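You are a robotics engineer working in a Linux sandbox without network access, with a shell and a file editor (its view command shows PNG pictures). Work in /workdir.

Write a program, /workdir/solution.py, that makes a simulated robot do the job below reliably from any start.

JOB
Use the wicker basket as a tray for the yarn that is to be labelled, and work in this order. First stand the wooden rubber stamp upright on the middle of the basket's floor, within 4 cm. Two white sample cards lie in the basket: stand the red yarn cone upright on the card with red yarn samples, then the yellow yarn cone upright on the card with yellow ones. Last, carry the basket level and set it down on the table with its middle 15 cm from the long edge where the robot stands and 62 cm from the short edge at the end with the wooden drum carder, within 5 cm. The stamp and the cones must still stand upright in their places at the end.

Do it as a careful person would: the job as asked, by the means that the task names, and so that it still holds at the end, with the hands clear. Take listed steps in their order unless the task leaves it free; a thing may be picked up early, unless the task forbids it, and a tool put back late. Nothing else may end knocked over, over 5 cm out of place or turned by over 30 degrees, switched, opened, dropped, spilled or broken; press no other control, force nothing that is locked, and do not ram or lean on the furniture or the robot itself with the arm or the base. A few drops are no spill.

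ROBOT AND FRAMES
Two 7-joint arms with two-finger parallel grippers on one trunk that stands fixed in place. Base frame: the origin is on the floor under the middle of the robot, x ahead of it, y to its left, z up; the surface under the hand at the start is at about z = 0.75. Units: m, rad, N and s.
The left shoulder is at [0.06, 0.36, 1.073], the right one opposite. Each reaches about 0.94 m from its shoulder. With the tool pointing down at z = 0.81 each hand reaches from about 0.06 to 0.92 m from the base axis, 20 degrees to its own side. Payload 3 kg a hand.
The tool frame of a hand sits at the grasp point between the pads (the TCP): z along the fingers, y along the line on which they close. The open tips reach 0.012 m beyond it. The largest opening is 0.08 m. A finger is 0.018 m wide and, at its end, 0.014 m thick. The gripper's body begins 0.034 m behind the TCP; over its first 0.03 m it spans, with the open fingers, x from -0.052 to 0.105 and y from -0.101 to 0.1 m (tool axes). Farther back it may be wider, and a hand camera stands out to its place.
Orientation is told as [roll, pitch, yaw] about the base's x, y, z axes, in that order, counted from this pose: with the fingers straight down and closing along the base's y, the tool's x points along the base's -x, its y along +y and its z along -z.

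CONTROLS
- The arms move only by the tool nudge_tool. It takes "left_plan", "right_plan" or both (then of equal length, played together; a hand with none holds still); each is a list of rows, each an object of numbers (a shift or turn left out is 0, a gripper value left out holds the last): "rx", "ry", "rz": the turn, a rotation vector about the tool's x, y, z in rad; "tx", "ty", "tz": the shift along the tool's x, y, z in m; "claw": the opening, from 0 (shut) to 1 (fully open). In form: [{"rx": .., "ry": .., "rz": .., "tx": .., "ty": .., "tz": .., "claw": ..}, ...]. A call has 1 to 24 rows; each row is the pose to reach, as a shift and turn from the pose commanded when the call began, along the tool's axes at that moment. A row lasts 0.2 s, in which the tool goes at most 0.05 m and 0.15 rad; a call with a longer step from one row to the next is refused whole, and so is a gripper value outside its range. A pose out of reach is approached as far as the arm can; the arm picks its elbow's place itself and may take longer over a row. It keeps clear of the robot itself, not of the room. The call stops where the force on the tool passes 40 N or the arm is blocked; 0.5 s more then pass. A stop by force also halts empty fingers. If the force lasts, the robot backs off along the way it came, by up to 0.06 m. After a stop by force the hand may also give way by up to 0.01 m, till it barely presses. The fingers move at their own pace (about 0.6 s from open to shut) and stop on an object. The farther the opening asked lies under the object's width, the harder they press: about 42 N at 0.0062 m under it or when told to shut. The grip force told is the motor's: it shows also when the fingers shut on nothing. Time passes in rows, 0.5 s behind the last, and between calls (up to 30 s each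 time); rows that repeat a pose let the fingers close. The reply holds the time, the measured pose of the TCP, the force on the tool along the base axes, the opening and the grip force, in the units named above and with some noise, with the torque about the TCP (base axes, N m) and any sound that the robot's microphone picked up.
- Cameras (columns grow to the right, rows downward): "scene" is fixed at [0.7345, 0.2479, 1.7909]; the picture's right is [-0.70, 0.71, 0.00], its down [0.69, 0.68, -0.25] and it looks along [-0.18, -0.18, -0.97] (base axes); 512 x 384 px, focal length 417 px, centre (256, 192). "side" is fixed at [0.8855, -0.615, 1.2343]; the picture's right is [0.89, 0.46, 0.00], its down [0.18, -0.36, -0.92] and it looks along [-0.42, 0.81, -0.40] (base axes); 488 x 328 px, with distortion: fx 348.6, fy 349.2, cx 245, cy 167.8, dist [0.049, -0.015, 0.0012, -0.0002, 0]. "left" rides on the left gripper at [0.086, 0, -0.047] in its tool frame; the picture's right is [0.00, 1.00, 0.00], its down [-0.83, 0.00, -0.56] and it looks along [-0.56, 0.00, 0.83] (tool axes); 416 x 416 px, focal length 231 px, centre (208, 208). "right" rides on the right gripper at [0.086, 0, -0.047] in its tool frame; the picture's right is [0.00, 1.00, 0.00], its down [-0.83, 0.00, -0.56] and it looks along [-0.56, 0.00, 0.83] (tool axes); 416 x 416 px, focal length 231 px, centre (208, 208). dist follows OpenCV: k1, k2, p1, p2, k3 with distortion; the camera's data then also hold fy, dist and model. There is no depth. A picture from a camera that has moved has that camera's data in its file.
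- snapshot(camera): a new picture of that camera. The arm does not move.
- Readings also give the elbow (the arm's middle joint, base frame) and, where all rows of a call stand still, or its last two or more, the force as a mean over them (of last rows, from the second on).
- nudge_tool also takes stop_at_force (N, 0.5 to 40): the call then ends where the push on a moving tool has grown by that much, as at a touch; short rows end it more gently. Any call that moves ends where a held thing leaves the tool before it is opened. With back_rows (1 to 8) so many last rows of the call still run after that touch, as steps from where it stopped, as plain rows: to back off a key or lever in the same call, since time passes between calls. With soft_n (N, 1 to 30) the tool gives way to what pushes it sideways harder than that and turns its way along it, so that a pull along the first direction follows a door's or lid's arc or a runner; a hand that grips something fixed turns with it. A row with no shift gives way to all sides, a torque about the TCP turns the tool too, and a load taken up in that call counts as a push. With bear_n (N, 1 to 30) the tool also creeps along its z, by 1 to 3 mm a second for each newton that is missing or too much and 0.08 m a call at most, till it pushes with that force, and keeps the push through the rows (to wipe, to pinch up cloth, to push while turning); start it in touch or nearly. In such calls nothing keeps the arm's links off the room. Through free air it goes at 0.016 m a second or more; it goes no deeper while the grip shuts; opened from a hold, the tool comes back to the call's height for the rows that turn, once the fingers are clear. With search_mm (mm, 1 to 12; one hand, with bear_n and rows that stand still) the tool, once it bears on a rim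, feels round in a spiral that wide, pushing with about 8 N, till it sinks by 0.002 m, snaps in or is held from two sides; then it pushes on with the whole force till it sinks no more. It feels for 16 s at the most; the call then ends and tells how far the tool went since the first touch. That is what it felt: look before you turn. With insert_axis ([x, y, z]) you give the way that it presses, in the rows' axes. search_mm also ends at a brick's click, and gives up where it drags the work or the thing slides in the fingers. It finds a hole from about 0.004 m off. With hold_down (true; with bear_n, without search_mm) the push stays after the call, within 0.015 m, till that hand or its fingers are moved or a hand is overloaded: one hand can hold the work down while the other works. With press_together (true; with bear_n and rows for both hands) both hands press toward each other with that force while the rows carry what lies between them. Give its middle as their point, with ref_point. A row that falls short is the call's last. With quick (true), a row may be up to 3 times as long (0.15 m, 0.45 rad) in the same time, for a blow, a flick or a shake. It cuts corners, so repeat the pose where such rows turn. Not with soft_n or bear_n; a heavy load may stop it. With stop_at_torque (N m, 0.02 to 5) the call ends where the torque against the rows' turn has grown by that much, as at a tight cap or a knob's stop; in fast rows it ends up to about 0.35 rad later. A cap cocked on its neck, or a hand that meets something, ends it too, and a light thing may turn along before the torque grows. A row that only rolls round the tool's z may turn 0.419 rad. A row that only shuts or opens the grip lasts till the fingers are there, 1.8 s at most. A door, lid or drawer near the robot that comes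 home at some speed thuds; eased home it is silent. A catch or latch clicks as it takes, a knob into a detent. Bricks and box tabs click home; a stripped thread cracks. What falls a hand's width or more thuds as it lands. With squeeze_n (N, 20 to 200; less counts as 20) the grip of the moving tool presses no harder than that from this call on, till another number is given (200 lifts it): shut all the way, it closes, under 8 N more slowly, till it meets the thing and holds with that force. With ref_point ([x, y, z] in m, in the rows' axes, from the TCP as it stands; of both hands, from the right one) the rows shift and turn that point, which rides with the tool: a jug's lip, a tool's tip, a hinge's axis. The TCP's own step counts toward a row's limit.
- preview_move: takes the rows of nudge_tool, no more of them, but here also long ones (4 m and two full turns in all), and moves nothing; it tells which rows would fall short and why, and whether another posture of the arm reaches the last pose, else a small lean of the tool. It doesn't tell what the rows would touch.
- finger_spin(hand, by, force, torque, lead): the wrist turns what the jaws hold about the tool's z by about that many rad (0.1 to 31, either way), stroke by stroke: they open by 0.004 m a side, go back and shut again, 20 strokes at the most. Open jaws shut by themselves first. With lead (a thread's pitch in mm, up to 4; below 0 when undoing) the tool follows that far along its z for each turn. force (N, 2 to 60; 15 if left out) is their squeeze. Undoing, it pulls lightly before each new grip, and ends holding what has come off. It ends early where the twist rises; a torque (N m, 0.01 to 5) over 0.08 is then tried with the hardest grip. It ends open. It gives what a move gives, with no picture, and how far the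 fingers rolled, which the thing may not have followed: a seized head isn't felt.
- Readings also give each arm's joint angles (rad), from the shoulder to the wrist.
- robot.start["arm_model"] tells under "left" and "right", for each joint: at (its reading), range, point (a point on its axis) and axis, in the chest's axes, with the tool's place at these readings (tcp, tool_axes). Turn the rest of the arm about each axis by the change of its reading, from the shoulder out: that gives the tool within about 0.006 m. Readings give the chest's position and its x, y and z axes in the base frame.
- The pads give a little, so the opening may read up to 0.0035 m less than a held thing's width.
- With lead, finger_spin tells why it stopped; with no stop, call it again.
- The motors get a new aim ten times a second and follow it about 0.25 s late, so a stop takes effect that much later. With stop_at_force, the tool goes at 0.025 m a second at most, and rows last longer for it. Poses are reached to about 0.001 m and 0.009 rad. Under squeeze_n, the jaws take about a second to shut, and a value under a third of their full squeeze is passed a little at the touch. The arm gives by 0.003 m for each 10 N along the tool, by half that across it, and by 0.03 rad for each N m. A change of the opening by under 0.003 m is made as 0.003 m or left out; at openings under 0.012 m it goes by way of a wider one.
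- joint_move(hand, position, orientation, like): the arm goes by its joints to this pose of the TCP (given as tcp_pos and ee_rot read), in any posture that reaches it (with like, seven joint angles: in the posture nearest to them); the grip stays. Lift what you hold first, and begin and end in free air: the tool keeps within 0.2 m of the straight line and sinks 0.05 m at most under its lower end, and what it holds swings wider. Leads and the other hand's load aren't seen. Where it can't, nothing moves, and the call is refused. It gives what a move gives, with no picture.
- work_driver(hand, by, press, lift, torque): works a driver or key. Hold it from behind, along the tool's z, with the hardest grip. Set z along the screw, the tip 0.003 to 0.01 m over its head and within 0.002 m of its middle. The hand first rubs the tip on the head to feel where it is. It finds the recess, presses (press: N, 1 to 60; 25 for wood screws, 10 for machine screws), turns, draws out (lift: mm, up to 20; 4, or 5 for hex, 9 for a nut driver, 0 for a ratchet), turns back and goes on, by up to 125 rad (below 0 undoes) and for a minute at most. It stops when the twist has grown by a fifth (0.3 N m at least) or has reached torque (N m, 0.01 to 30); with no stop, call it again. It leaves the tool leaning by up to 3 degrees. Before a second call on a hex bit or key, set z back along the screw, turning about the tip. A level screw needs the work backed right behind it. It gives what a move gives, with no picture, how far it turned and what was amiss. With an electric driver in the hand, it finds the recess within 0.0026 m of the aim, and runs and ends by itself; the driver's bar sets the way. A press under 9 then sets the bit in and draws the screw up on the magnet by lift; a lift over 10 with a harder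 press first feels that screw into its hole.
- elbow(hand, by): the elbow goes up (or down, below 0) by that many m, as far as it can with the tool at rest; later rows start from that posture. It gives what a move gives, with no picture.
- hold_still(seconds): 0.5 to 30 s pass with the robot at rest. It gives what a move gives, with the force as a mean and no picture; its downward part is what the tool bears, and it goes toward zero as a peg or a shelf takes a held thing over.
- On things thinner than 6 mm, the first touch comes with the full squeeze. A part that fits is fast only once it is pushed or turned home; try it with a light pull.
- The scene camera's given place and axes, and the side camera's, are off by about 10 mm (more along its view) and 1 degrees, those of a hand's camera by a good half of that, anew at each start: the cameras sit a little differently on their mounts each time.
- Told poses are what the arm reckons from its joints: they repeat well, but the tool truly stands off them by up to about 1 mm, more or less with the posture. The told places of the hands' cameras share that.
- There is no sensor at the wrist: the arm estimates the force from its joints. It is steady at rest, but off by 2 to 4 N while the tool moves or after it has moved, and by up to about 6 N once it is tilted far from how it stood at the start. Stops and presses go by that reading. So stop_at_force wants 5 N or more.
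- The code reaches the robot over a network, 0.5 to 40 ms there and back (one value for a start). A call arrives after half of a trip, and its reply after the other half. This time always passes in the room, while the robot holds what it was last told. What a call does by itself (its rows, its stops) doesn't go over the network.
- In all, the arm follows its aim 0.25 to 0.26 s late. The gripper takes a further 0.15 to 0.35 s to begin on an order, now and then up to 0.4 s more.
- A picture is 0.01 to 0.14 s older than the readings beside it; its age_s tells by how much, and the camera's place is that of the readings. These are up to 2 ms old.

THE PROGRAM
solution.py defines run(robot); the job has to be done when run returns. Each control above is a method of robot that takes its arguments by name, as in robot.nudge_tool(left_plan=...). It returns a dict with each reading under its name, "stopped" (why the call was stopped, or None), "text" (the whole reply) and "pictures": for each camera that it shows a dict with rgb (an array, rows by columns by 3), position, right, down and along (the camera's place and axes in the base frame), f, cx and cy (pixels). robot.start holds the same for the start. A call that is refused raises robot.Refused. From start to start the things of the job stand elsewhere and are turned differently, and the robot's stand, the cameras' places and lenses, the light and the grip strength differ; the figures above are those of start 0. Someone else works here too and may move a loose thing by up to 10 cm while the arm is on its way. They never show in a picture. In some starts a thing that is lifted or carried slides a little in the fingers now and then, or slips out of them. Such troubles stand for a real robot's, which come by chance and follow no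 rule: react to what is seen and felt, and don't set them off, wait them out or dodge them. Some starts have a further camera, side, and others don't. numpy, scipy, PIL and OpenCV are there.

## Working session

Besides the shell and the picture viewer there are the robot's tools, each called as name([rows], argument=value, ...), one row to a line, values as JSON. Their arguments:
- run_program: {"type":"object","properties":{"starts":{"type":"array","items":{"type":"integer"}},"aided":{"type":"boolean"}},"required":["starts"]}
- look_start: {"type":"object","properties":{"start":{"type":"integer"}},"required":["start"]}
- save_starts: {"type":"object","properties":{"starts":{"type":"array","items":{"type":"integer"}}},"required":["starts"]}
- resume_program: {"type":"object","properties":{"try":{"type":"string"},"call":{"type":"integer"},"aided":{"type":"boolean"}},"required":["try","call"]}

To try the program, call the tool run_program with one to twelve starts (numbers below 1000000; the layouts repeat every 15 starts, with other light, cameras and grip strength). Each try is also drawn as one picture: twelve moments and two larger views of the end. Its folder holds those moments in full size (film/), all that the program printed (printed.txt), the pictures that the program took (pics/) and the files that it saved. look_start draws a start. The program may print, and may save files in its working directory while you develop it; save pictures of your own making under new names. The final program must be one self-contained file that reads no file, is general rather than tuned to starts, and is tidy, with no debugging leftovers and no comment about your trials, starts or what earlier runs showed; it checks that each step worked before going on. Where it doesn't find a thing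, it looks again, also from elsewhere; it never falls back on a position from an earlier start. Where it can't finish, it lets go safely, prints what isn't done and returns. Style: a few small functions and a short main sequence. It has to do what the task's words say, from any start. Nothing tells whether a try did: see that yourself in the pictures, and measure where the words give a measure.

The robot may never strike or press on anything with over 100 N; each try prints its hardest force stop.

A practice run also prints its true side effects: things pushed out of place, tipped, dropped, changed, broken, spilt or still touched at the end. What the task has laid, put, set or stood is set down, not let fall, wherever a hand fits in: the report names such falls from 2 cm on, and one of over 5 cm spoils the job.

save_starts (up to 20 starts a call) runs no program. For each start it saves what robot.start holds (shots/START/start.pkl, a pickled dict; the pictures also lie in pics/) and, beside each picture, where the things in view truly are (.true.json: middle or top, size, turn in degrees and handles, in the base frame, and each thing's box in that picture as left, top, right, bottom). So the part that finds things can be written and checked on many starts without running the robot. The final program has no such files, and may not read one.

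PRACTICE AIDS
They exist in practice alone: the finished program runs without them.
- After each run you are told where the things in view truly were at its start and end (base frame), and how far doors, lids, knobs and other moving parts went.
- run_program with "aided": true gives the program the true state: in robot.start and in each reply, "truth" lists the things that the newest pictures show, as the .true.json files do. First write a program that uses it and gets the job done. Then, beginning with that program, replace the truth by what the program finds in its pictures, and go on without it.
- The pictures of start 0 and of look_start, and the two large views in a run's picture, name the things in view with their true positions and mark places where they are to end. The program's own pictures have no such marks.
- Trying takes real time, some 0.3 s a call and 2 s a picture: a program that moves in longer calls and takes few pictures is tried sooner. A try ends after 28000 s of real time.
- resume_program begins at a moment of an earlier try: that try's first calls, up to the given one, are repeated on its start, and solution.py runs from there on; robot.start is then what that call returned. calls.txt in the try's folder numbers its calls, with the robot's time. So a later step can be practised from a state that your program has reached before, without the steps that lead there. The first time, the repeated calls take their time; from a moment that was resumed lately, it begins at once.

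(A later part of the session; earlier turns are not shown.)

View /workdir/runs/003_start1/film.png

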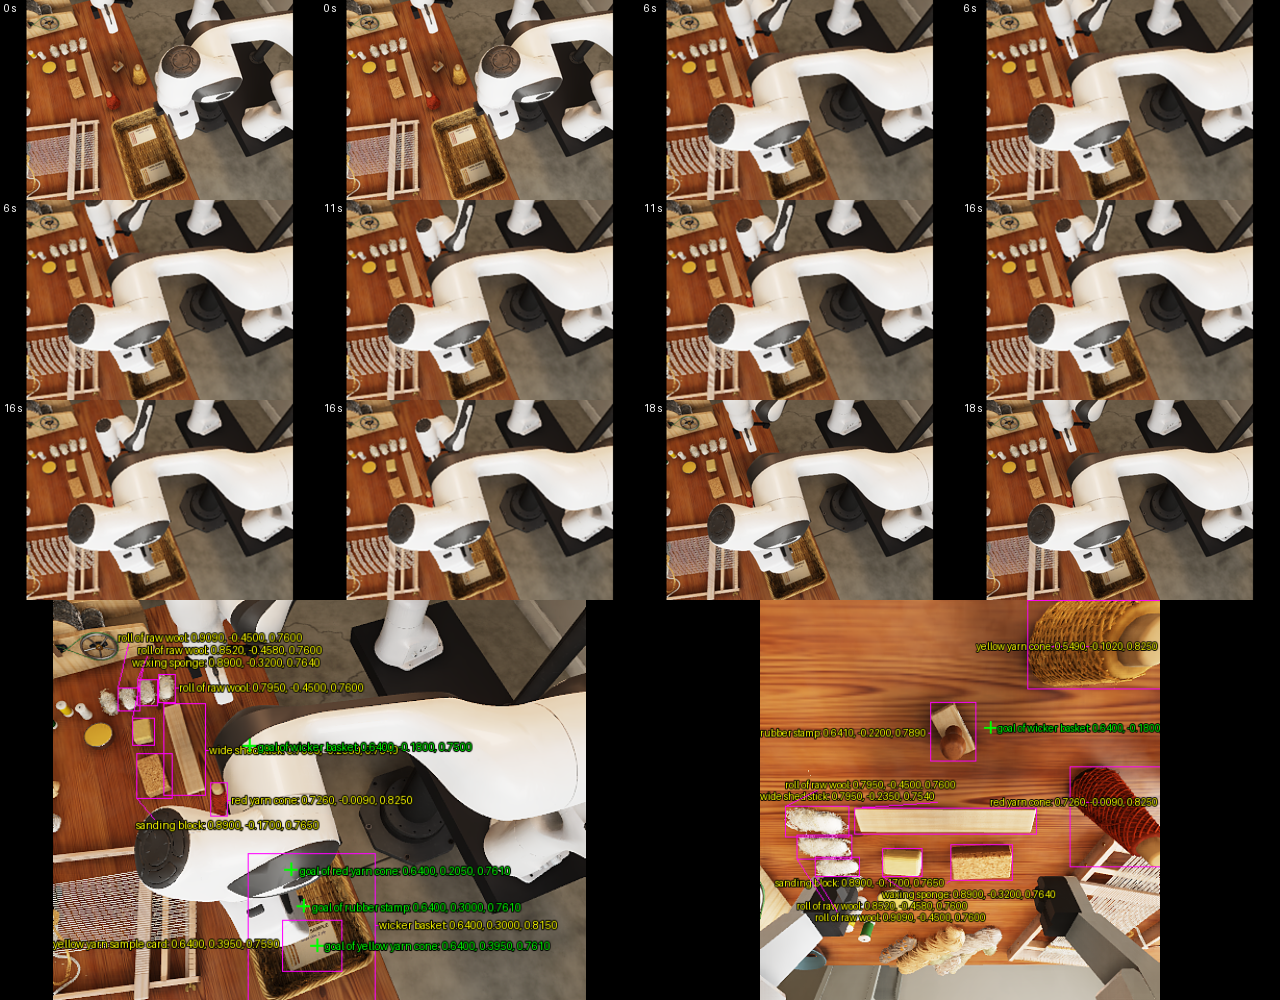

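```bash
cd /workdir; cat > aided1.py <<'E'
import numpy as np, cv2, pickle, time, itertools
from scipy.spatial.transform import Rotation as Rot
TABLE=0.75; FLOOR=0.758; RIM=0.88
DOWN = np.diag([-1.0, 1.0, -1.0])
SIDE={'left':1,'right':-1}
def axes(pose):
    return Rot.from_euler('ZYX', np.asarray(pose)[...,3:]*[1,-1,1]).as_matrix() @ DOWN
def wrap(a): return (a+np.pi)%(2*np.pi)-np.pi
class R:
    def __init__(s, robot):
        s.robot = robot; s.now = robot.start; s.log=[]; s.yaw={'left':0,'right':0}; s.T={}
        s.note(robot.start,'start')
    def note(s,r,tag):
        for t in r.get('truth',[]): s.T[t['name']]=t
        s.log.append((tag,r))
    def pose(s, h):
        ro,pi,ya=s.now[h+'_ee_rot']
        return np.r_[s.now[h+'_tcp_pos'], s.yaw[h]+wrap(ya-s.yaw[h]), -pi, ro]
    def move(s, goals, claw=None, step=0.045, **kw):
        for _ in range(4):
            st={h:s.pose(h) for h in goals}
            n=max(int(np.ceil(max(np.linalg.norm((g-st[h])[:3])/step,np.abs((g-st[h])[3:]).sum()/0.14,1))) for h,g in goals.items())
            plans={}
            for h,g in goals.items():
                r0=axes(st[h]); rows=[]
                for k in range(1,min(n,24)+1):
                    p=st[h]+(g-st[h])*k/n
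                    w=Rot.from_matrix(r0.T@axes(p)).as_rotvec()
                    row=dict(zip(('tx','ty','tz','rx','ry','rz'),map(float,np.r_[r0.T@(p-st[h])[:3],w])))
                    if claw is not None: row['claw']=claw
                    rows.append(row)
                    if k>=20 and abs(p[3]-st[h][3])>2.6: break
                plans[h+'_plan']=rows; s.yaw[h]=p[3]
            m=min(len(v) for v in plans.values())
            plans={k:v[:m] for k,v in plans.items()}
            s.now=s.robot.nudge_tool(**plans,**kw); s.note(s.now,'move')
            print('  mv',s.now['clock'],(s.now['stopped'] or '')[:90],[(h[0],s.pose(h).round(3).tolist(),s.now[h+'_contact_force'],s.now[h+'_opening']) for h in goals], [ (k,v) for k,v in s.now.items() if 'sound' in k or 'hear' in k or 'short' in k])
            if m==n or s.now['stopped']: break
        return s.now
    def snap(s,cam,tag):
        r=s.robot.snapshot(camera=cam); r['state']=s.now; s.note(r,tag); return r
    def xy(s,n): return np.array(s.T[n]['centre'][:2])
    def tell(s,n): t=s.T[n]; print('   T',n,t['centre'],t['yaw'],t['tilt'])
def box(x,y,z):
    return np.array(list(itertools.product(*[np.linspace(a,b,int((b-a)/0.015)+2) for a,b in (x,y,z)])))
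HAND=np.vstack([box((-.032,.032),(-.103,.103),(-.12,-.034)),box((-.054,-.03),(-.02,.02),(-.08,-.034)),box((.03,.106),(-.02,.02),(-.07,-.03)),box((-.01,.01),(.04,.06),(-.034,.012)),box((-.01,.01),(-.06,-.04),(-.034,.012))])
def wrist(h,pose):
    sh=np.array([0.06,0.36*SIDE[h],1.073]); z=axes(pose)[:,2]
    p=pose[:3]-0.207*z; d=p-sh; u=d-(d@z)*z; u/=np.linalg.norm(u)
    return p-0.088*u, sh
def reach(h,pose):
    w,sh=wrist(h,pose); return np.linalg.norm(w-sh)
def room(pts,cones,basket):
    c=pts[:,2]-TABLE
    for xy,foot in cones:
        z=pts[:,2]-foot
        c=np.minimum(c,np.maximum(np.linalg.norm(pts[:,:2]-xy,axis=1)-np.interp(z,[0.02,0.13],[0.037,0.02]),z-0.15))
    q=np.abs((pts[:,:2]-basket[:2])@np.array([[np.cos(basket[2]),-np.sin(basket[2])],[np.sin(basket[2]),np.cos(basket[2])]]))-[0.18,0.125]
    sd=q.max(axis=1); inner=np.interp(pts[:,2],[FLOOR,RIM],[0.035,0.015])
    return np.minimum(c,np.maximum(np.maximum(sd,-sd-inner),pts[:,2]-RIM))
def best(h,pt,top,lean,cones,basket):
    sh=np.array([0.06,0.36*SIDE[h]]); rad=np.arctan2(*(pt[:2]-sh)[::-1]); out=(np.inf,None)
    for rel in np.radians(np.arange(-190,101,10))*SIDE[h]:
        pose=np.r_[pt,rad+rel,lean,0]; up=pose.copy(); up[2]=top
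        far=max(reach(h,pose),reach(h,up))
        if far>0.708: continue
        w,s3=wrist(h,pose)
        arm=np.array([pose[:3]-0.14*axes(pose)[:,2],pose[:3]-0.2*axes(pose)[:,2],w,w+(s3-w)*0.15,w+(s3-w)*0.3])
        c=min(room(pose[:3]+HAND@axes(pose).T,cones,basket).min(),room(arm,cones,basket).min()-0.06)
        if c<0.008: continue
        cost=abs(rel)*0.15+max(0,0.03-c)*60+max(0,far-0.69)*30
        if cost<out[0]: out=(cost,pose)
    return out
def leg(a,b,top,cones,basket):
    out=(np.inf,)
    for h in SIDE:
        for lean in np.radians([0,10,-10,20,-20,30,-30]):
            c1,p1=best(h,a,top,lean,cones,basket)
            if p1 is None: continue
            c2,p2=best(h,b,top,lean,cones,basket)
            if p2 is None: continue
            c=c1+c2+abs(lean)*1.5
            if c<out[0]: out=(c,h,p1,p2)
    return out
GRIP={'rubber stamp':0.066,'red yarn cone':0.124,'yellow yarn cone':0.143}
PARK={'left':np.array([0.45,0.6,1.15,0,0,0]),'right':np.array([0.45,-0.55,1.15,0,0,0])}
def at(p,z): p=p.copy(); p[2]=z; return p
def world(r,name):
    cones=[(r.xy(n),r.T[n]['foot_top_z'][0]) for n in GRIP if n!=name and 'cone' in n]
    return cones,np.r_[r.xy('wicker basket'),np.radians(r.T['wicker basket']['yaw'])]
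def transfer(r,name,h,p1,p2,top):
    other='left' if h=='right' else 'right'
    r.move({h:at(r.pose(h),max(top,r.pose(h)[2])),other:PARK[other]})
    r.move({h:at(p1,top+0.0)},claw=1)
    r.snap(h,'over '+name); r.tell(name)
    if np.linalg.norm(r.xy(name)-p1[:2])>0.01: print('MOVED'); return False
    r.move({h:at(p1,p1[2]+0.06)})
    r.snap(h,'near '+name); r.tell(name)
    if np.linalg.norm(r.xy(name)-p1[:2])>0.01: print('MOVED'); r.move({h:at(p1,top)}); return False
    r.move({h:p1},stop_at_force=10)
    r.snap(h,'at '+name)
    r.move({h:r.pose(h)},claw=0,squeeze_n=40); r.tell(name)
    r.move({h:at(p1,top)},step=0.03); r.tell(name)
    r.snap(h,'held '+name)
    r.move({h:at(p2,top)},step=0.035); r.tell(name)
    r.snap(h,'carried '+name)
    if r.now[h+'_opening']<0.01:
        print('LOST'); r.snap('scene','lost'); r.move({h:at(p2,top)},claw=1); r.tell(name); return False
    r.move({h:at(p2,p2[2]+0.025)},step=0.03); r.tell(name)
    r.move({h:at(p2,p2[2]-0.01)},stop_at_force=6); r.tell(name)
    r.move({h:r.pose(h)},claw=0.8); r.tell(name)
    r.move({h:at(r.pose(h),top)},step=0.03); r.tell(name)
    r.snap(h,'set '+name)
    return True
def put(r,name,target):
    for _ in range(5):
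        if r.T[name]['tilt']>20: print('FALLEN'); return False
        cones,basket=world(r,name); g=GRIP[name]; top=0.93+g
        a=np.r_[r.xy(name),r.T[name]['foot_top_z'][0]+g]; b=np.r_[r.xy(target),FLOOR+g]
        L=leg(a,b,top,cones,basket); final=True
        if L[0]==np.inf:
            final=False; edge=r.T['pine table front strip']['top'][0]-0.13 if 'pine table front strip' in r.T else 0.49
            bestc=np.inf
            for x in edge+np.array([0.05,0.1,0.15,0.2]):
                for y in np.arange(-0.3,0.15,0.04):
                    m=np.array([x,y,TABLE+g])
                    others=[(r.xy(n),TABLE) for n in GRIP if n!=name]
                    if room(np.array([[x,y,0.87]]),others,basket)[0]<0.06 or np.linalg.norm(m[:2]-basket[:2])<0.18: continue
                    A=leg(a,m,top,cones,basket)
                    if A[0]>=bestc: continue
                    B=leg(m,b,top,cones,basket)
                    if A[0]+B[0]<bestc: bestc=A[0]+B[0]; L=A
        print('PLAN',name,final,L)
        if L[0]==np.inf: return False
        if transfer(r,name,*L[1:],top) and final: return True
def carry(r,goal):
    bk=np.r_[r.xy('wicker basket'),wrap(2*np.radians(r.T['wicker basket']['yaw']-90))/2]
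    def grips(b,z,lean):
        return {h:np.r_[b[:2]+s*0.170*np.array([-np.sin(b[2]),np.cos(b[2])]),z,b[2],lean[h],-s*0.33] for h,s in SIDE.items()}
    end=np.r_[goal,0]; lean={}
    for h in SIDE:
        for l in np.radians([0,10,20,30,40]):
            lean[h]=l
            if max(reach(h,grips(b,z,dict.fromkeys(SIDE,l))[h]) for b in (bk,end) for z in (0.865,0.95))<0.695: break
    print('lean',lean)
    r.move({h:at(r.pose(h),1.1) for h in SIDE})
    r.move(grips(bk,1.03,lean),claw=0.5)
    r.move(grips(bk,0.93,lean))
    for h in SIDE: r.snap(h,'near rim')
    r.tell('wicker basket')
    if np.linalg.norm(r.xy('wicker basket')-bk[:2])>0.01:
        print('MOVED'); return carry(r,goal)
    r.move(grips(bk,0.866,lean),stop_at_force=10)
    for h in SIDE: r.snap(h,'at rim')
    r.move({h:r.pose(h) for h in SIDE},claw=0,squeeze_n=200)
    for n in ['wicker basket']+list(GRIP): r.tell(n)
    r.move(grips(bk,0.90,lean),step=0.01)
    r.snap('side','lifted') if 'side' in r.robot.start['pictures'] else None
    for n in ['wicker basket']+list(GRIP): r.tell(n)
    for f in (1/3,2/3,1):
        r.move(grips(bk+(end-bk)*f,0.90,lean),step=0.02)
        r.tell('wicker basket')
    r.snap('scene','carried')
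    r.move(grips(end,0.855,lean),stop_at_force=12)
    r.move({h:r.pose(h) for h in SIDE},claw=0.5)
    r.move({h:at(r.pose(h),1.05) for h in SIDE},step=0.02)
    for n in ['wicker basket']+list(GRIP): r.tell(n)
    r.move({'left':np.array([end[0]-0.1,end[1]+0.05,1.2,0,-0.2,0]),'right':PARK['right']})
    r.snap('left','end')
def run(robot):
    r=R(robot)
    try:
        r.move({'right':np.array([0.52,-0.62,1.2,-0.4,-0.3,0]),'left':np.array([0.6,0.3,1.2,0,-0.3,0])})
        r.snap('right','corner'); r.snap('left','basket')
        r.move({'right':np.array([0.6,-0.15,1.2,0,-0.3,0]),'left':np.r_[r.xy('wicker basket')+[0,0],1.1,0,-0.3,0]})
        r.snap('right','things'); r.snap('left','basket2')
        for name,t in (('rubber stamp','wicker basket'),('red yarn cone','red yarn sample card'),('yellow yarn cone','yellow yarn sample card')):
            if not put(r,name,t):
                r.move({'right':np.array([0.6,-0.15,1.2,0,-0.3,0]),'left':np.array([0.6,0.3,1.2,0,-0.3,0])})
                r.snap('right','things'); r.snap('left','basket'); return
        r.move({'right':PARK['right'],'left':np.r_[r.xy('wicker basket'),1.15,0,-0.3,0]})
        r.snap('left','filled')
        top=r.T['pine table front strip']['top'] if 'pine table front strip' in r.T else [0.62,0.1]
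        carry(r,np.array(top[:2])+[0.02,-0.33])
    finally:
        pickle.dump(r.log,open('log.pkl','wb'))
E
cp aided1.py solution.py
cat > t_plan.py <<'E'
from aided1 import *
import json,glob
for i in range(15):
    T={}
    for f in glob.glob(f'shots/{i}/pics/*.true.json'):
        for t in json.load(open(f))['things']: T[t['name']]=t
    xy=lambda n:np.array(T[n]['centre'][:2])
    basket=np.r_[xy('wicker basket'),np.radians(T['wicker basket']['yaw'])]
    cones={n:(xy(n),TABLE) for n in GRIP if 'cone' in n}
    for name,t in (('rubber stamp','wicker basket'),('red yarn cone','red yarn sample card'),('yellow yarn cone','yellow yarn sample card')):
        g=GRIP[name]; cones.pop(name,None); t0=time.time()
        L=leg(np.r_[xy(name),TABLE+g],np.r_[xy(t),FLOOR+g],0.93+g,list(cones.values()),basket)
        print(i,name[:6],round(L[0],2),L[1:2],[np.degrees(p[3:5]).round() for p in L[2:]],round(time.time()-t0,2),end=' | ')
        if 'cone' in name: cones[name]=(xy(t),FLOOR)
    print()
E
python3 t_plan.py
```

```text
0 rubber inf () [] 0.12 | 0 red ya 1.06 ('left',) [array([-32.,  20.]), array([-54.,  20.])] 0.13 | 0 yellow 0.16 ('left',) [array([-40.,   0.]), array([63.,  0.])] 0.23 | 
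1 rubber 2.03 ('left',) [array([-195.,  -20.]), array([ -6., -20.])] 0.2 | 1 red ya 0.45 ('left',) [array([-49.,  10.]), array([-65.,  10.])] 0.22 | 1 yellow 0.16 ('left',) [array([-43.,   0.]), array([63.,  0.])] 0.27 | 
2 rubber inf () [] 0.12 | 2 red ya 1.05 ('left',) [array([-35.,  20.]), array([-53.,  20.])] 0.14 | 2 yellow 0.62 ('left',) [array([-48.,  10.]), array([-57.,  10.])] 0.18 | 
3 rubber 1.83 ('left',) [array([-212.,  -10.]), array([-19., -10.])] 0.22 | 3 red ya 0.19 ('left',) [array([-19.,   0.]), array([71.,  0.])] 0.22 | 3 yellow 0.11 ('left',) [array([-42.,   0.]), array([-49.,   0.])] 0.23 | 
4 rubber inf () [] 0.1 | 4 red ya 2.1 ('left',) [array([-19.,  30.]), array([52., 30.])] 0.08 | 4 yellow 0.39 ('left',) [array([-36.,  10.]), array([-65.,  10.])] 0.21 | 
5 rubber 2.22 ('right',) [array([-73., -20.]), array([167., -20.])] 0.14 | 5 red ya 1.68 ('right',) [array([46., 20.]), array([62., 20.])] 0.11 | 5 yellow 0.22 ('right',) [array([17.,  0.]), array([70.,  0.])] 0.2 | 
6 rubber 1.63 ('left',) [array([-31.,   0.]), array([-46.,   0.])] 0.24 | 6 red ya 0.42 ('left',) [array([-29.,  10.]), array([64., 10.])] 0.18 | 6 yellow 0.13 ('left',) [array([-35.,   0.]), array([-65.,   0.])] 0.24 | 
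7 rubber 2.82 ('left',) [array([-157.,  -20.]), array([ -6., -20.])] 0.18 | 7 red ya 0.48 ('left',) [array([-50.,  10.]), array([-75.,  10.])] 0.18 | 7 yellow 0.16 ('left',) [array([-34.,   0.]), array([63.,  0.])] 0.23 | 
8 rubber 1.7 ('left',) [array([-115.,  -10.]), array([-30., -10.])] 0.25 | 8 red ya 0.43 ('left',) [array([-33.,  10.]), array([-60.,  10.])] 0.19 | 8 yellow 0.13 ('left',) [array([-41.,   0.]), array([69.,  0.])] 0.19 | 
9 rubber 2.08 ('right',) [array([ 11., -20.]), array([202., -20.])] 0.12 | 9 red ya 1.32 ('right',) [array([41., 10.]), array([76., 10.])] 0.08 | 9 yellow 0.16 ('left',) [array([-41.,   0.]), array([-66.,   0.])] 0.15 | 
10 rubber inf () [] 0.08 | 10 red ya 1.1 ('left',) [array([-30.,  20.]), array([63., 20.])] 0.07 | 10 yellow 0.39 ('left',) [array([-42.,  10.]), array([-62.,  10.])] 0.13 | 
11 rubber inf () [] 0.11 | 11 red ya 1.1 ('left',) [array([-34.,  20.]), array([64., 20.])] 0.14 | 11 yellow 0.39 ('left',) [array([-47.,  10.]), array([-64.,  10.])] 0.23 | 
12 rubber inf () [] 0.15 | 12 red ya 0.41 ('left',) [array([-13.,   0.]), array([71.,  0.])] 0.11 | 12 yellow 0.13 ('left',) [array([-32.,   0.]), array([-57.,   0.])] 0.2 | 
13 rubber 1.76 ('left',) [array([-188.,  -20.]), array([-11., -20.])] 0.23 | 13 red ya 0.18 ('left',) [array([-46.,   0.]), array([-62.,   0.])] 0.22 | 13 yellow 0.1 ('left',) [array([-40.,   0.]), array([-60.,   0.])] 0.26 | 
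14 rubber inf () [] 0.12 | 14 red ya 0.58 ('left',) [array([-28.,   0.]), array([-65.,   0.])] 0.2 | 14 yellow 0.42 ('left',) [array([-42.,  10.]), array([62., 10.])] 0.21 | 
```

run_program(starts=[1,10], aided=true)

```text
start 1: the program ran to its end; ended at 35 s after 25 calls; force stops 0; side effects: stamp tipped; picture: runs/004_start1/film.png
truly, at the start (base frame, m): rubber stamp middle [0.642, -0.22, 0.789], turned -152.0 degrees; wicker basket middle [0.64, 0.3, 0.815], turned -90.0 degrees; red yarn cone middle [0.726, -0.009, 0.825], turned -116.0 degrees; red yarn sample card middle [0.64, 0.205, 0.759], turned 180.0 degrees; yellow yarn cone middle [0.549, -0.102, 0.825], turned 70.0 degrees; yellow yarn sample card middle [0.64, 0.395, 0.759], turned 180.0 degrees; pine table front strip top [0.62, 0.15, 0.75], turned -90.0 degrees; wide shed stick middle [0.795, -0.235, 0.754], turned -90.0 degrees; sanding block middle [0.89, -0.17, 0.765], turned -86.0 degrees
truly, at the end (base frame, m): rubber stamp middle [0.675, 0.281, 0.773], turned 62.0 degrees; wicker basket middle [0.64, 0.3, 0.815], turned -90.0 degrees; red yarn cone middle [0.726, -0.009, 0.825], turned -116.0 degrees; red yarn sample card middle [0.64, 0.205, 0.759], turned 180.0 degrees; yellow yarn cone middle [0.549, -0.102, 0.825], turned 70.0 degrees; yellow yarn sample card middle [0.64, 0.395, 0.759], turned 180.0 degrees; pine table front strip top [0.62, 0.15, 0.75], turned -90.0 degrees
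truly, parts that move: warp beam turns from 0 (shut) to -14 (open) degrees: -0 at the start, -0 to -0 on the way, -0 at the end; warp beam wing nut turns from 0 (shut) to 180 (open) degrees: 0 at the start, 0 to 0 on the way, 0 at the end
  mv 3.3  [('r', [0.521, -0.619, 1.201, -0.395, -0.3, -0.002], [0.7, 1.2, -1.5], 0.0799), ('l', [0.6, 0.3, 1.2, 0.0, -0.297, -0.004], [-2.9, 0.0, -0.2], 0.0799)] []
  mv 6.8  [('r', [0.602, -0.152, 1.2, -0.007, -0.299, 0.004], [0.5, 2.2, -2.2], 0.0799), ('l', [0.64, 0.3, 1.1, 0.002, -0.304, 0.0], [-1.7, -0.5, 0.6], 0.0799)] []
PLAN rubber stamp True (np.float64(2.026181807251802), 'left', array([ 0.642     , -0.22      ,  0.816     , -3.40167087, -0.34906585,
        0.        ]), array([ 0.64      ,  0.3       ,  0.824     , -0.10308161, -0.34906585,
        0.        ]))
  mv 10.3  [('l', [0.64, 0.3, 1.1, 0.002, -0.304, 0.0], [-2.3, -1.1, 1.2], 0.0799), ('r', [0.452, -0.549, 1.152, 0.007, -0.004, -0.002], [0.7, 0.4, -0.9], 0.0799)] []
  mv 14.9  [('l', [0.64, -0.116, 1.015, -2.726, -0.346, -0.005], [-0.6, -0.5, 0.6], 0.0799)] []
  mv 16.4  [('l', [0.642, -0.22, 0.997, -3.4, -0.351, 0.002], [-1.0, -0.2, 1.0], 0.0799)] []
   T rubber stamp [0.642, -0.22, 0.789] -152.0 0
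  mv 17.6  [('l', [0.642, -0.221, 0.876, -3.395, -0.345, 0.005], [-0.8, -1.1, 0.8], 0.0799)] []
   T rubber stamp [0.642, -0.22, 0.789] -152.0 0
  mv 20.6  [('l', [0.642, -0.22, 0.816, -3.407, -0.346, -0.004], [-0.3, -1.2, 1.3], 0.0799)] []
  mv 22.1  [('l', [0.642, -0.22, 0.817, -3.405, -0.347, -0.004], [0.2, -1.3, 1.8], 0.0274)] []
   T rubber stamp [0.642, -0.221, 0.789] -152.0 2
  mv 23.8  [('l', [0.642, -0.22, 0.996, -3.407, -0.349, -0.002], [-0.3, -0.9, 0.7], 0.0274)] []
   T rubber stamp [0.643, -0.222, 0.969] -152.0 2
  mv 28.4  [('l', [0.64, 0.213, 0.995, -0.658, -0.346, -0.007], [-1.1, -1.0, -0.2], 0.0274)] []
  mv 30.2 stopped in row 5 (left hand): the held thing left the tool; the commanded pose is now the  [('l', [0.64, 0.3, 0.996, -0.098, -0.345, 0.007], [-1.7, -0.5, 0.0], 0.0)] [('heard', 'thud')]
   T rubber stamp [0.675, 0.281, 0.773] 62.0 92
LOST
  mv 31.4  [('l', [0.64, 0.3, 0.996, -0.101, -0.345, 0.0], [-2.4, 0.2, 0.0], 0.0799)] []
   T rubber stamp [0.675, 0.281, 0.773] 62.0 92
FALLEN
  mv 34.7  [('r', [0.599, -0.151, 1.201, -0.002, -0.299, 0.0], [0.6, 1.5, -0.8], 0.0799), ('l', [0.602, 0.299, 1.199, -0.004, -0.307, -0.003], [-2.2, 0.4, 0.2], 0.0799)] []

start 10: the program ran to its end; ended at 31 s after 23 calls; force stops 0; side effects: stamp tipped; stamp was dropped, not set down; rubber stamp was let fall 6 cm into its place; picture: runs/004_start10/film.png
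truly, at the start (base frame, m): rubber stamp middle [0.724, -0.265, 0.789], turned 103.0 degrees; wicker basket middle [0.771, 0.302, 0.815], turned 95.0 degrees; red yarn cone middle [0.767, -0.046, 0.825], turned -49.0 degrees; red yarn sample card middle [0.763, 0.397, 0.759], turned 5.0 degrees; yellow yarn cone middle [0.635, -0.15, 0.825], turned 20.0 degrees; yellow yarn sample card middle [0.779, 0.207, 0.759], turned 5.0 degrees; pine table front strip top [0.72, 0.1, 0.75], turned -90.0 degrees; wide shed stick middle [0.895, -0.285, 0.754], turned -90.0 degrees
truly, at the end (base frame, m): rubber stamp middle [0.686, -0.172, 0.765], turned -1.0 degrees; wicker basket middle [0.771, 0.302, 0.815], turned 95.0 degrees; red yarn cone middle [0.767, -0.046, 0.825], turned -49.0 degrees; red yarn sample card middle [0.763, 0.397, 0.759], turned 5.0 degrees; yellow yarn cone middle [0.635, -0.15, 0.825], turned 20.0 degrees; yellow yarn sample card middle [0.779, 0.207, 0.759], turned 5.0 degrees; pine table front strip top [0.72, 0.1, 0.75], turned -90.0 degrees
truly, parts that move: warp beam turns from 0 (shut) to -14 (open) degrees: -0 at the start, -0 to -0 on the way, -0 at the end; warp beam wing nut turns from 0 (shut) to 180 (open) degrees: 0 at the start, 0 to 0 on the way, 0 at the end
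  mv 3.3  [('r', [0.52, -0.62, 1.2, -0.401, -0.302, -0.002], [0.1, -0.8, 1.8], 0.0799), ('l', [0.6, 0.301, 1.202, 0.0, -0.3, 0.0], [0.3, 0.9, -0.7], 0.0799)] []
  mv 5.9  [('r', [0.592, -0.193, 1.201, -0.035, -0.302, -0.004], [0.9, -0.4, 2.0], 0.0799), ('l', [0.751, 0.301, 1.111, 0.0, -0.296, -0.002], [0.9, -0.1, -0.6], 0.0799)] []
PLAN rubber stamp False (np.float64(0.23561944901923448), 'right', array([ 0.724     , -0.265     ,  0.816     , -0.03242503,  0.        ,
        0.        ]), array([ 0.64      , -0.02      ,  0.816     , -0.86604763,  0.        ,
        0.        ]))
  mv 14.5  [('r', [0.593, -0.193, 1.201, -0.035, -0.302, -0.002], [0.4, 0.1, 0.9], 0.0799), ('l', [0.451, 0.6, 1.15, 0.0, -0.004, 0.002], [-1.2, 0.6, -1.1], 0.0799)] []
  mv 16.9  [('r', [0.724, -0.264, 0.998, -0.035, 0.005, 0.003], [-1.0, 0.0, 1.2], 0.0799)] []
   T rubber stamp [0.724, -0.265, 0.789] 103.0 0
  mv 18.2  [('r', [0.724, -0.266, 0.876, -0.035, -0.004, 0.004], [0.0, 0.5, 1.4], 0.0799)] []
   T rubber stamp [0.724, -0.265, 0.789] 103.0 0
  mv 21.1  [('r', [0.725, -0.265, 0.816, -0.028, 0.003, -0.004], [-0.4, -0.1, 0.3], 0.0799)] []
  mv 22.6  [('r', [0.725, -0.265, 0.816, -0.03, 0.003, -0.004], [-0.4, -0.3, 0.1], 0.0274)] []
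   T rubber stamp [0.724, -0.265, 0.789] 103.0 0
  mv 24.7 stopped in row 7 (right hand): the held thing left the tool; the commanded pose is now the [('r', [0.723, -0.265, 0.996, -0.03, 0.003, -0.004], [0.2, 0.3, 1.5], 0.0)] [('heard', 'thud')]
   T rubber stamp [0.681, -0.175, 0.779] -16.0 84
  mv 26.8  [('r', [0.64, -0.02, 0.996, -0.871, 0.004, -0.004], [0.6, -0.5, 1.0], 0.0)] []
   T rubber stamp [0.686, -0.172, 0.765] -1.0 92
LOST
  mv 28.1  [('r', [0.64, -0.02, 0.996, -0.86, -0.005, 0.001], [0.3, 0.2, 0.1], 0.0796)] []
   T rubber stamp [0.686, -0.172, 0.765] -1.0 92
FALLEN
  mv 31.2  [('r', [0.599, -0.151, 1.199, 0.0, -0.297, 0.004], [0.9, -0.5, 0.3], 0.0796), ('l', [0.598, 0.302, 1.201, 0.0, -0.302, 0.0], [-0.5, -0.1, -0.7], 0.0799)] []
```

```bash
cd /workdir; cat > show.py <<'E'
import pickle,sys,cv2,numpy as np
def pics(run):
    out=[]
    for tag,r in pickle.load(open(f'runs/{run}/log.pkl','rb')):
        if tag=='start': continue
        for c,p in r.get('pictures',{}).items(): out.append((tag,c,p,r))
    return out
def sheet(ims,out='v/a.png',cols=4,size=None):
    h=max(i.shape[0] for i in ims); w=max(i.shape[1] for i in ims)
    M=np.zeros(((len(ims)+cols-1)//cols*h,min(cols,len(ims))*w,3),np.uint8)
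    for k,im in enumerate(ims): M[k//cols*h:k//cols*h+im.shape[0],k%cols*w:k%cols*w+im.shape[1]]=im
    if size: M=cv2.resize(M,None,fx=size,fy=size,interpolation=cv2.INTER_AREA)
    cv2.imwrite(out,M)
def lab(rgb,t):
    im=np.ascontiguousarray(rgb[:,:,::-1]).copy(); cv2.putText(im,t,(4,14),0,0.5,(0,255,0),1); return im
if __name__=='__main__':
    P=pics(sys.argv[1]); print([(i,t,c) for i,(t,c,_,_) in enumerate(P)])
    sel=[int(a) for a in sys.argv[2:]] or range(len(P))
    sheet([lab(P[i][2]['rgb'],f'{i} {P[i][0]} {P[i][1]}') for i in sel])
E
python3 show.py 004_start1 0 1 2 4 5 6 7 8; python3 -c "
import pickle
for t,r in pickle.load(open('runs/004_start1/log.pkl','rb')):
    if r.get('stopped'): print(r['text'])
"
```

```text
[(0, 'corner', 'right'), (1, 'basket', 'left'), (2, 'things', 'right'), (3, 'basket2', 'left'), (4, 'over rubber stamp', 'left'), (5, 'near rubber stamp', 'left'), (6, 'at rubber stamp', 'left'), (7, 'held rubber stamp', 'left'), (8, 'carried rubber stamp', 'left'), (9, 'lost', 'scene'), (10, 'things', 'right'), (11, 'basket', 'left')]
clock: 30.2
left_tcp_pos: [0.6395, 0.3003, 0.9961]
left_ee_rot: [0.007, 0.345, -0.098]
left_contact_force: [-1.7, -0.5, 0.0]
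left_moment: [0.0, -0.22, -0.13]
left_opening: 0.0
left_grasp_force: 31.1
left_joint angles: [0.086, 0.382, 0.021, 1.698, -0.012, 1.407, 0.012]
left_elbow: [0.2529, 0.3422, 1.336]
right_tcp_pos: [0.4517, -0.5489, 1.1514]
right_ee_rot: [-0.002, 0.004, 0.007]
right_contact_force: [0.5, 1.0, -0.8]
right_moment: [-0.12, 0.18, -0.04]
right_opening: 0.0799
right_grasp_force: 0.1
right_joint angles: [-0.112, -0.408, -0.29, 2.267, -0.122, 1.272, -0.351]
right_elbow: [0.0051, -0.3779, 1.3941]
left joints allow a turn about the tool's z of: [3.84, -2.094]
chest position: [-0.0001, 0.0001, 1.0729]
chest axes: [[1.0, 0.0001, 0.0], [-0.0001, 1.0, 0.0], [0.0, 0.0, 1.0]]
heard: thud
stopped in row 5 (left hand): the held thing left the tool; the commanded pose is now the measured one
```

View /workdir/v/a.png

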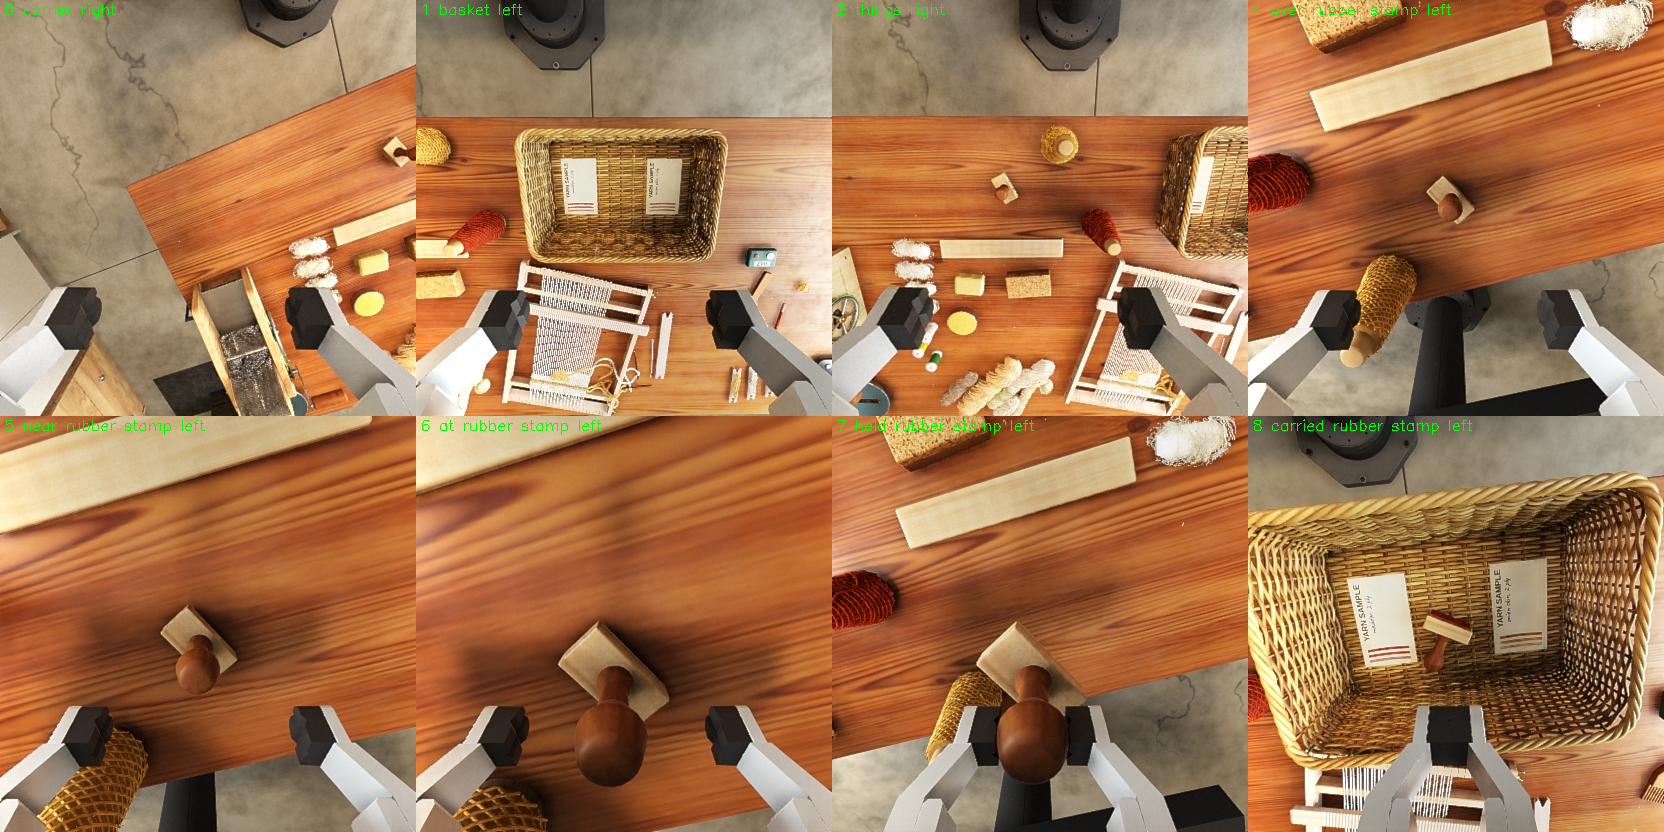

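```bash
cd /workdir; sed '/^def run(robot)/,$d' aided1.py > base1.py; sed -i "s/^            print('  mv'/            if s.loud or s.now['stopped']: print('  mv'/; s/s.T={}$/s.T={}; s.loud=False/" base1.py; cat base1.py > solution.py; cat >> solution.py <<'E'
def run(robot):
    r=R(robot); h='right'
    r.move({'left':PARK['left']})
    for name,g,sq in (('rubber stamp',0.060,200),('red yarn cone',0.124,200),('yellow yarn cone',0.143,200)):
        cones,basket=world(r,name)
        c,p=best(h,np.r_[r.xy(name),TABLE+g],1.0,0,cones,basket)
        if p is None: c,p=best(h,np.r_[r.xy(name),TABLE+g],1.0,0.3,cones,basket)
        r.move({h:at(p,1.05)},claw=1); r.move({h:at(p,p[2]+0.05)}); 
        if np.linalg.norm(r.xy(name)-p[:2])>0.005: print('MOVED',name,r.xy(name)-p[:2]); p[:2]=r.xy(name); r.move({h:at(p,1.0)}); r.move({h:at(p,p[2]+0.05)})
        r.move({h:p},stop_at_force=10); r.move({h:r.pose(h)},claw=0,squeeze_n=sq)
        def tell(k):
            t=r.T[name]; print(name[:6],k,r.now['clock'],((np.array(t['centre'])-r.pose(h)[:3])*1000).round().tolist(),t['yaw'],t['tilt'],r.now[h+'_opening'],r.now[h+'_grasp_force'])
        tell('shut')
        top=0.93+g; q=at(p,top); q2=q+[-0.05,-0.2,0,0,0,0]
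        for k,w in enumerate([at(p,p[2]+0.03),at(p,p[2]+0.09),q,q2,q,q2,q,q2,q,at(p,p[2]+0.02)]):
            r.move({h:w},step=0.03); tell(k)
            if r.now['stopped']: break
        else:
            r.move({h:at(p,p[2]-0.01)},stop_at_force=6); tell('down')
        r.move({h:r.pose(h)},claw=1); r.move({h:at(r.pose(h),1.08)}); tell('end')
E
```

```text
(no output)
```

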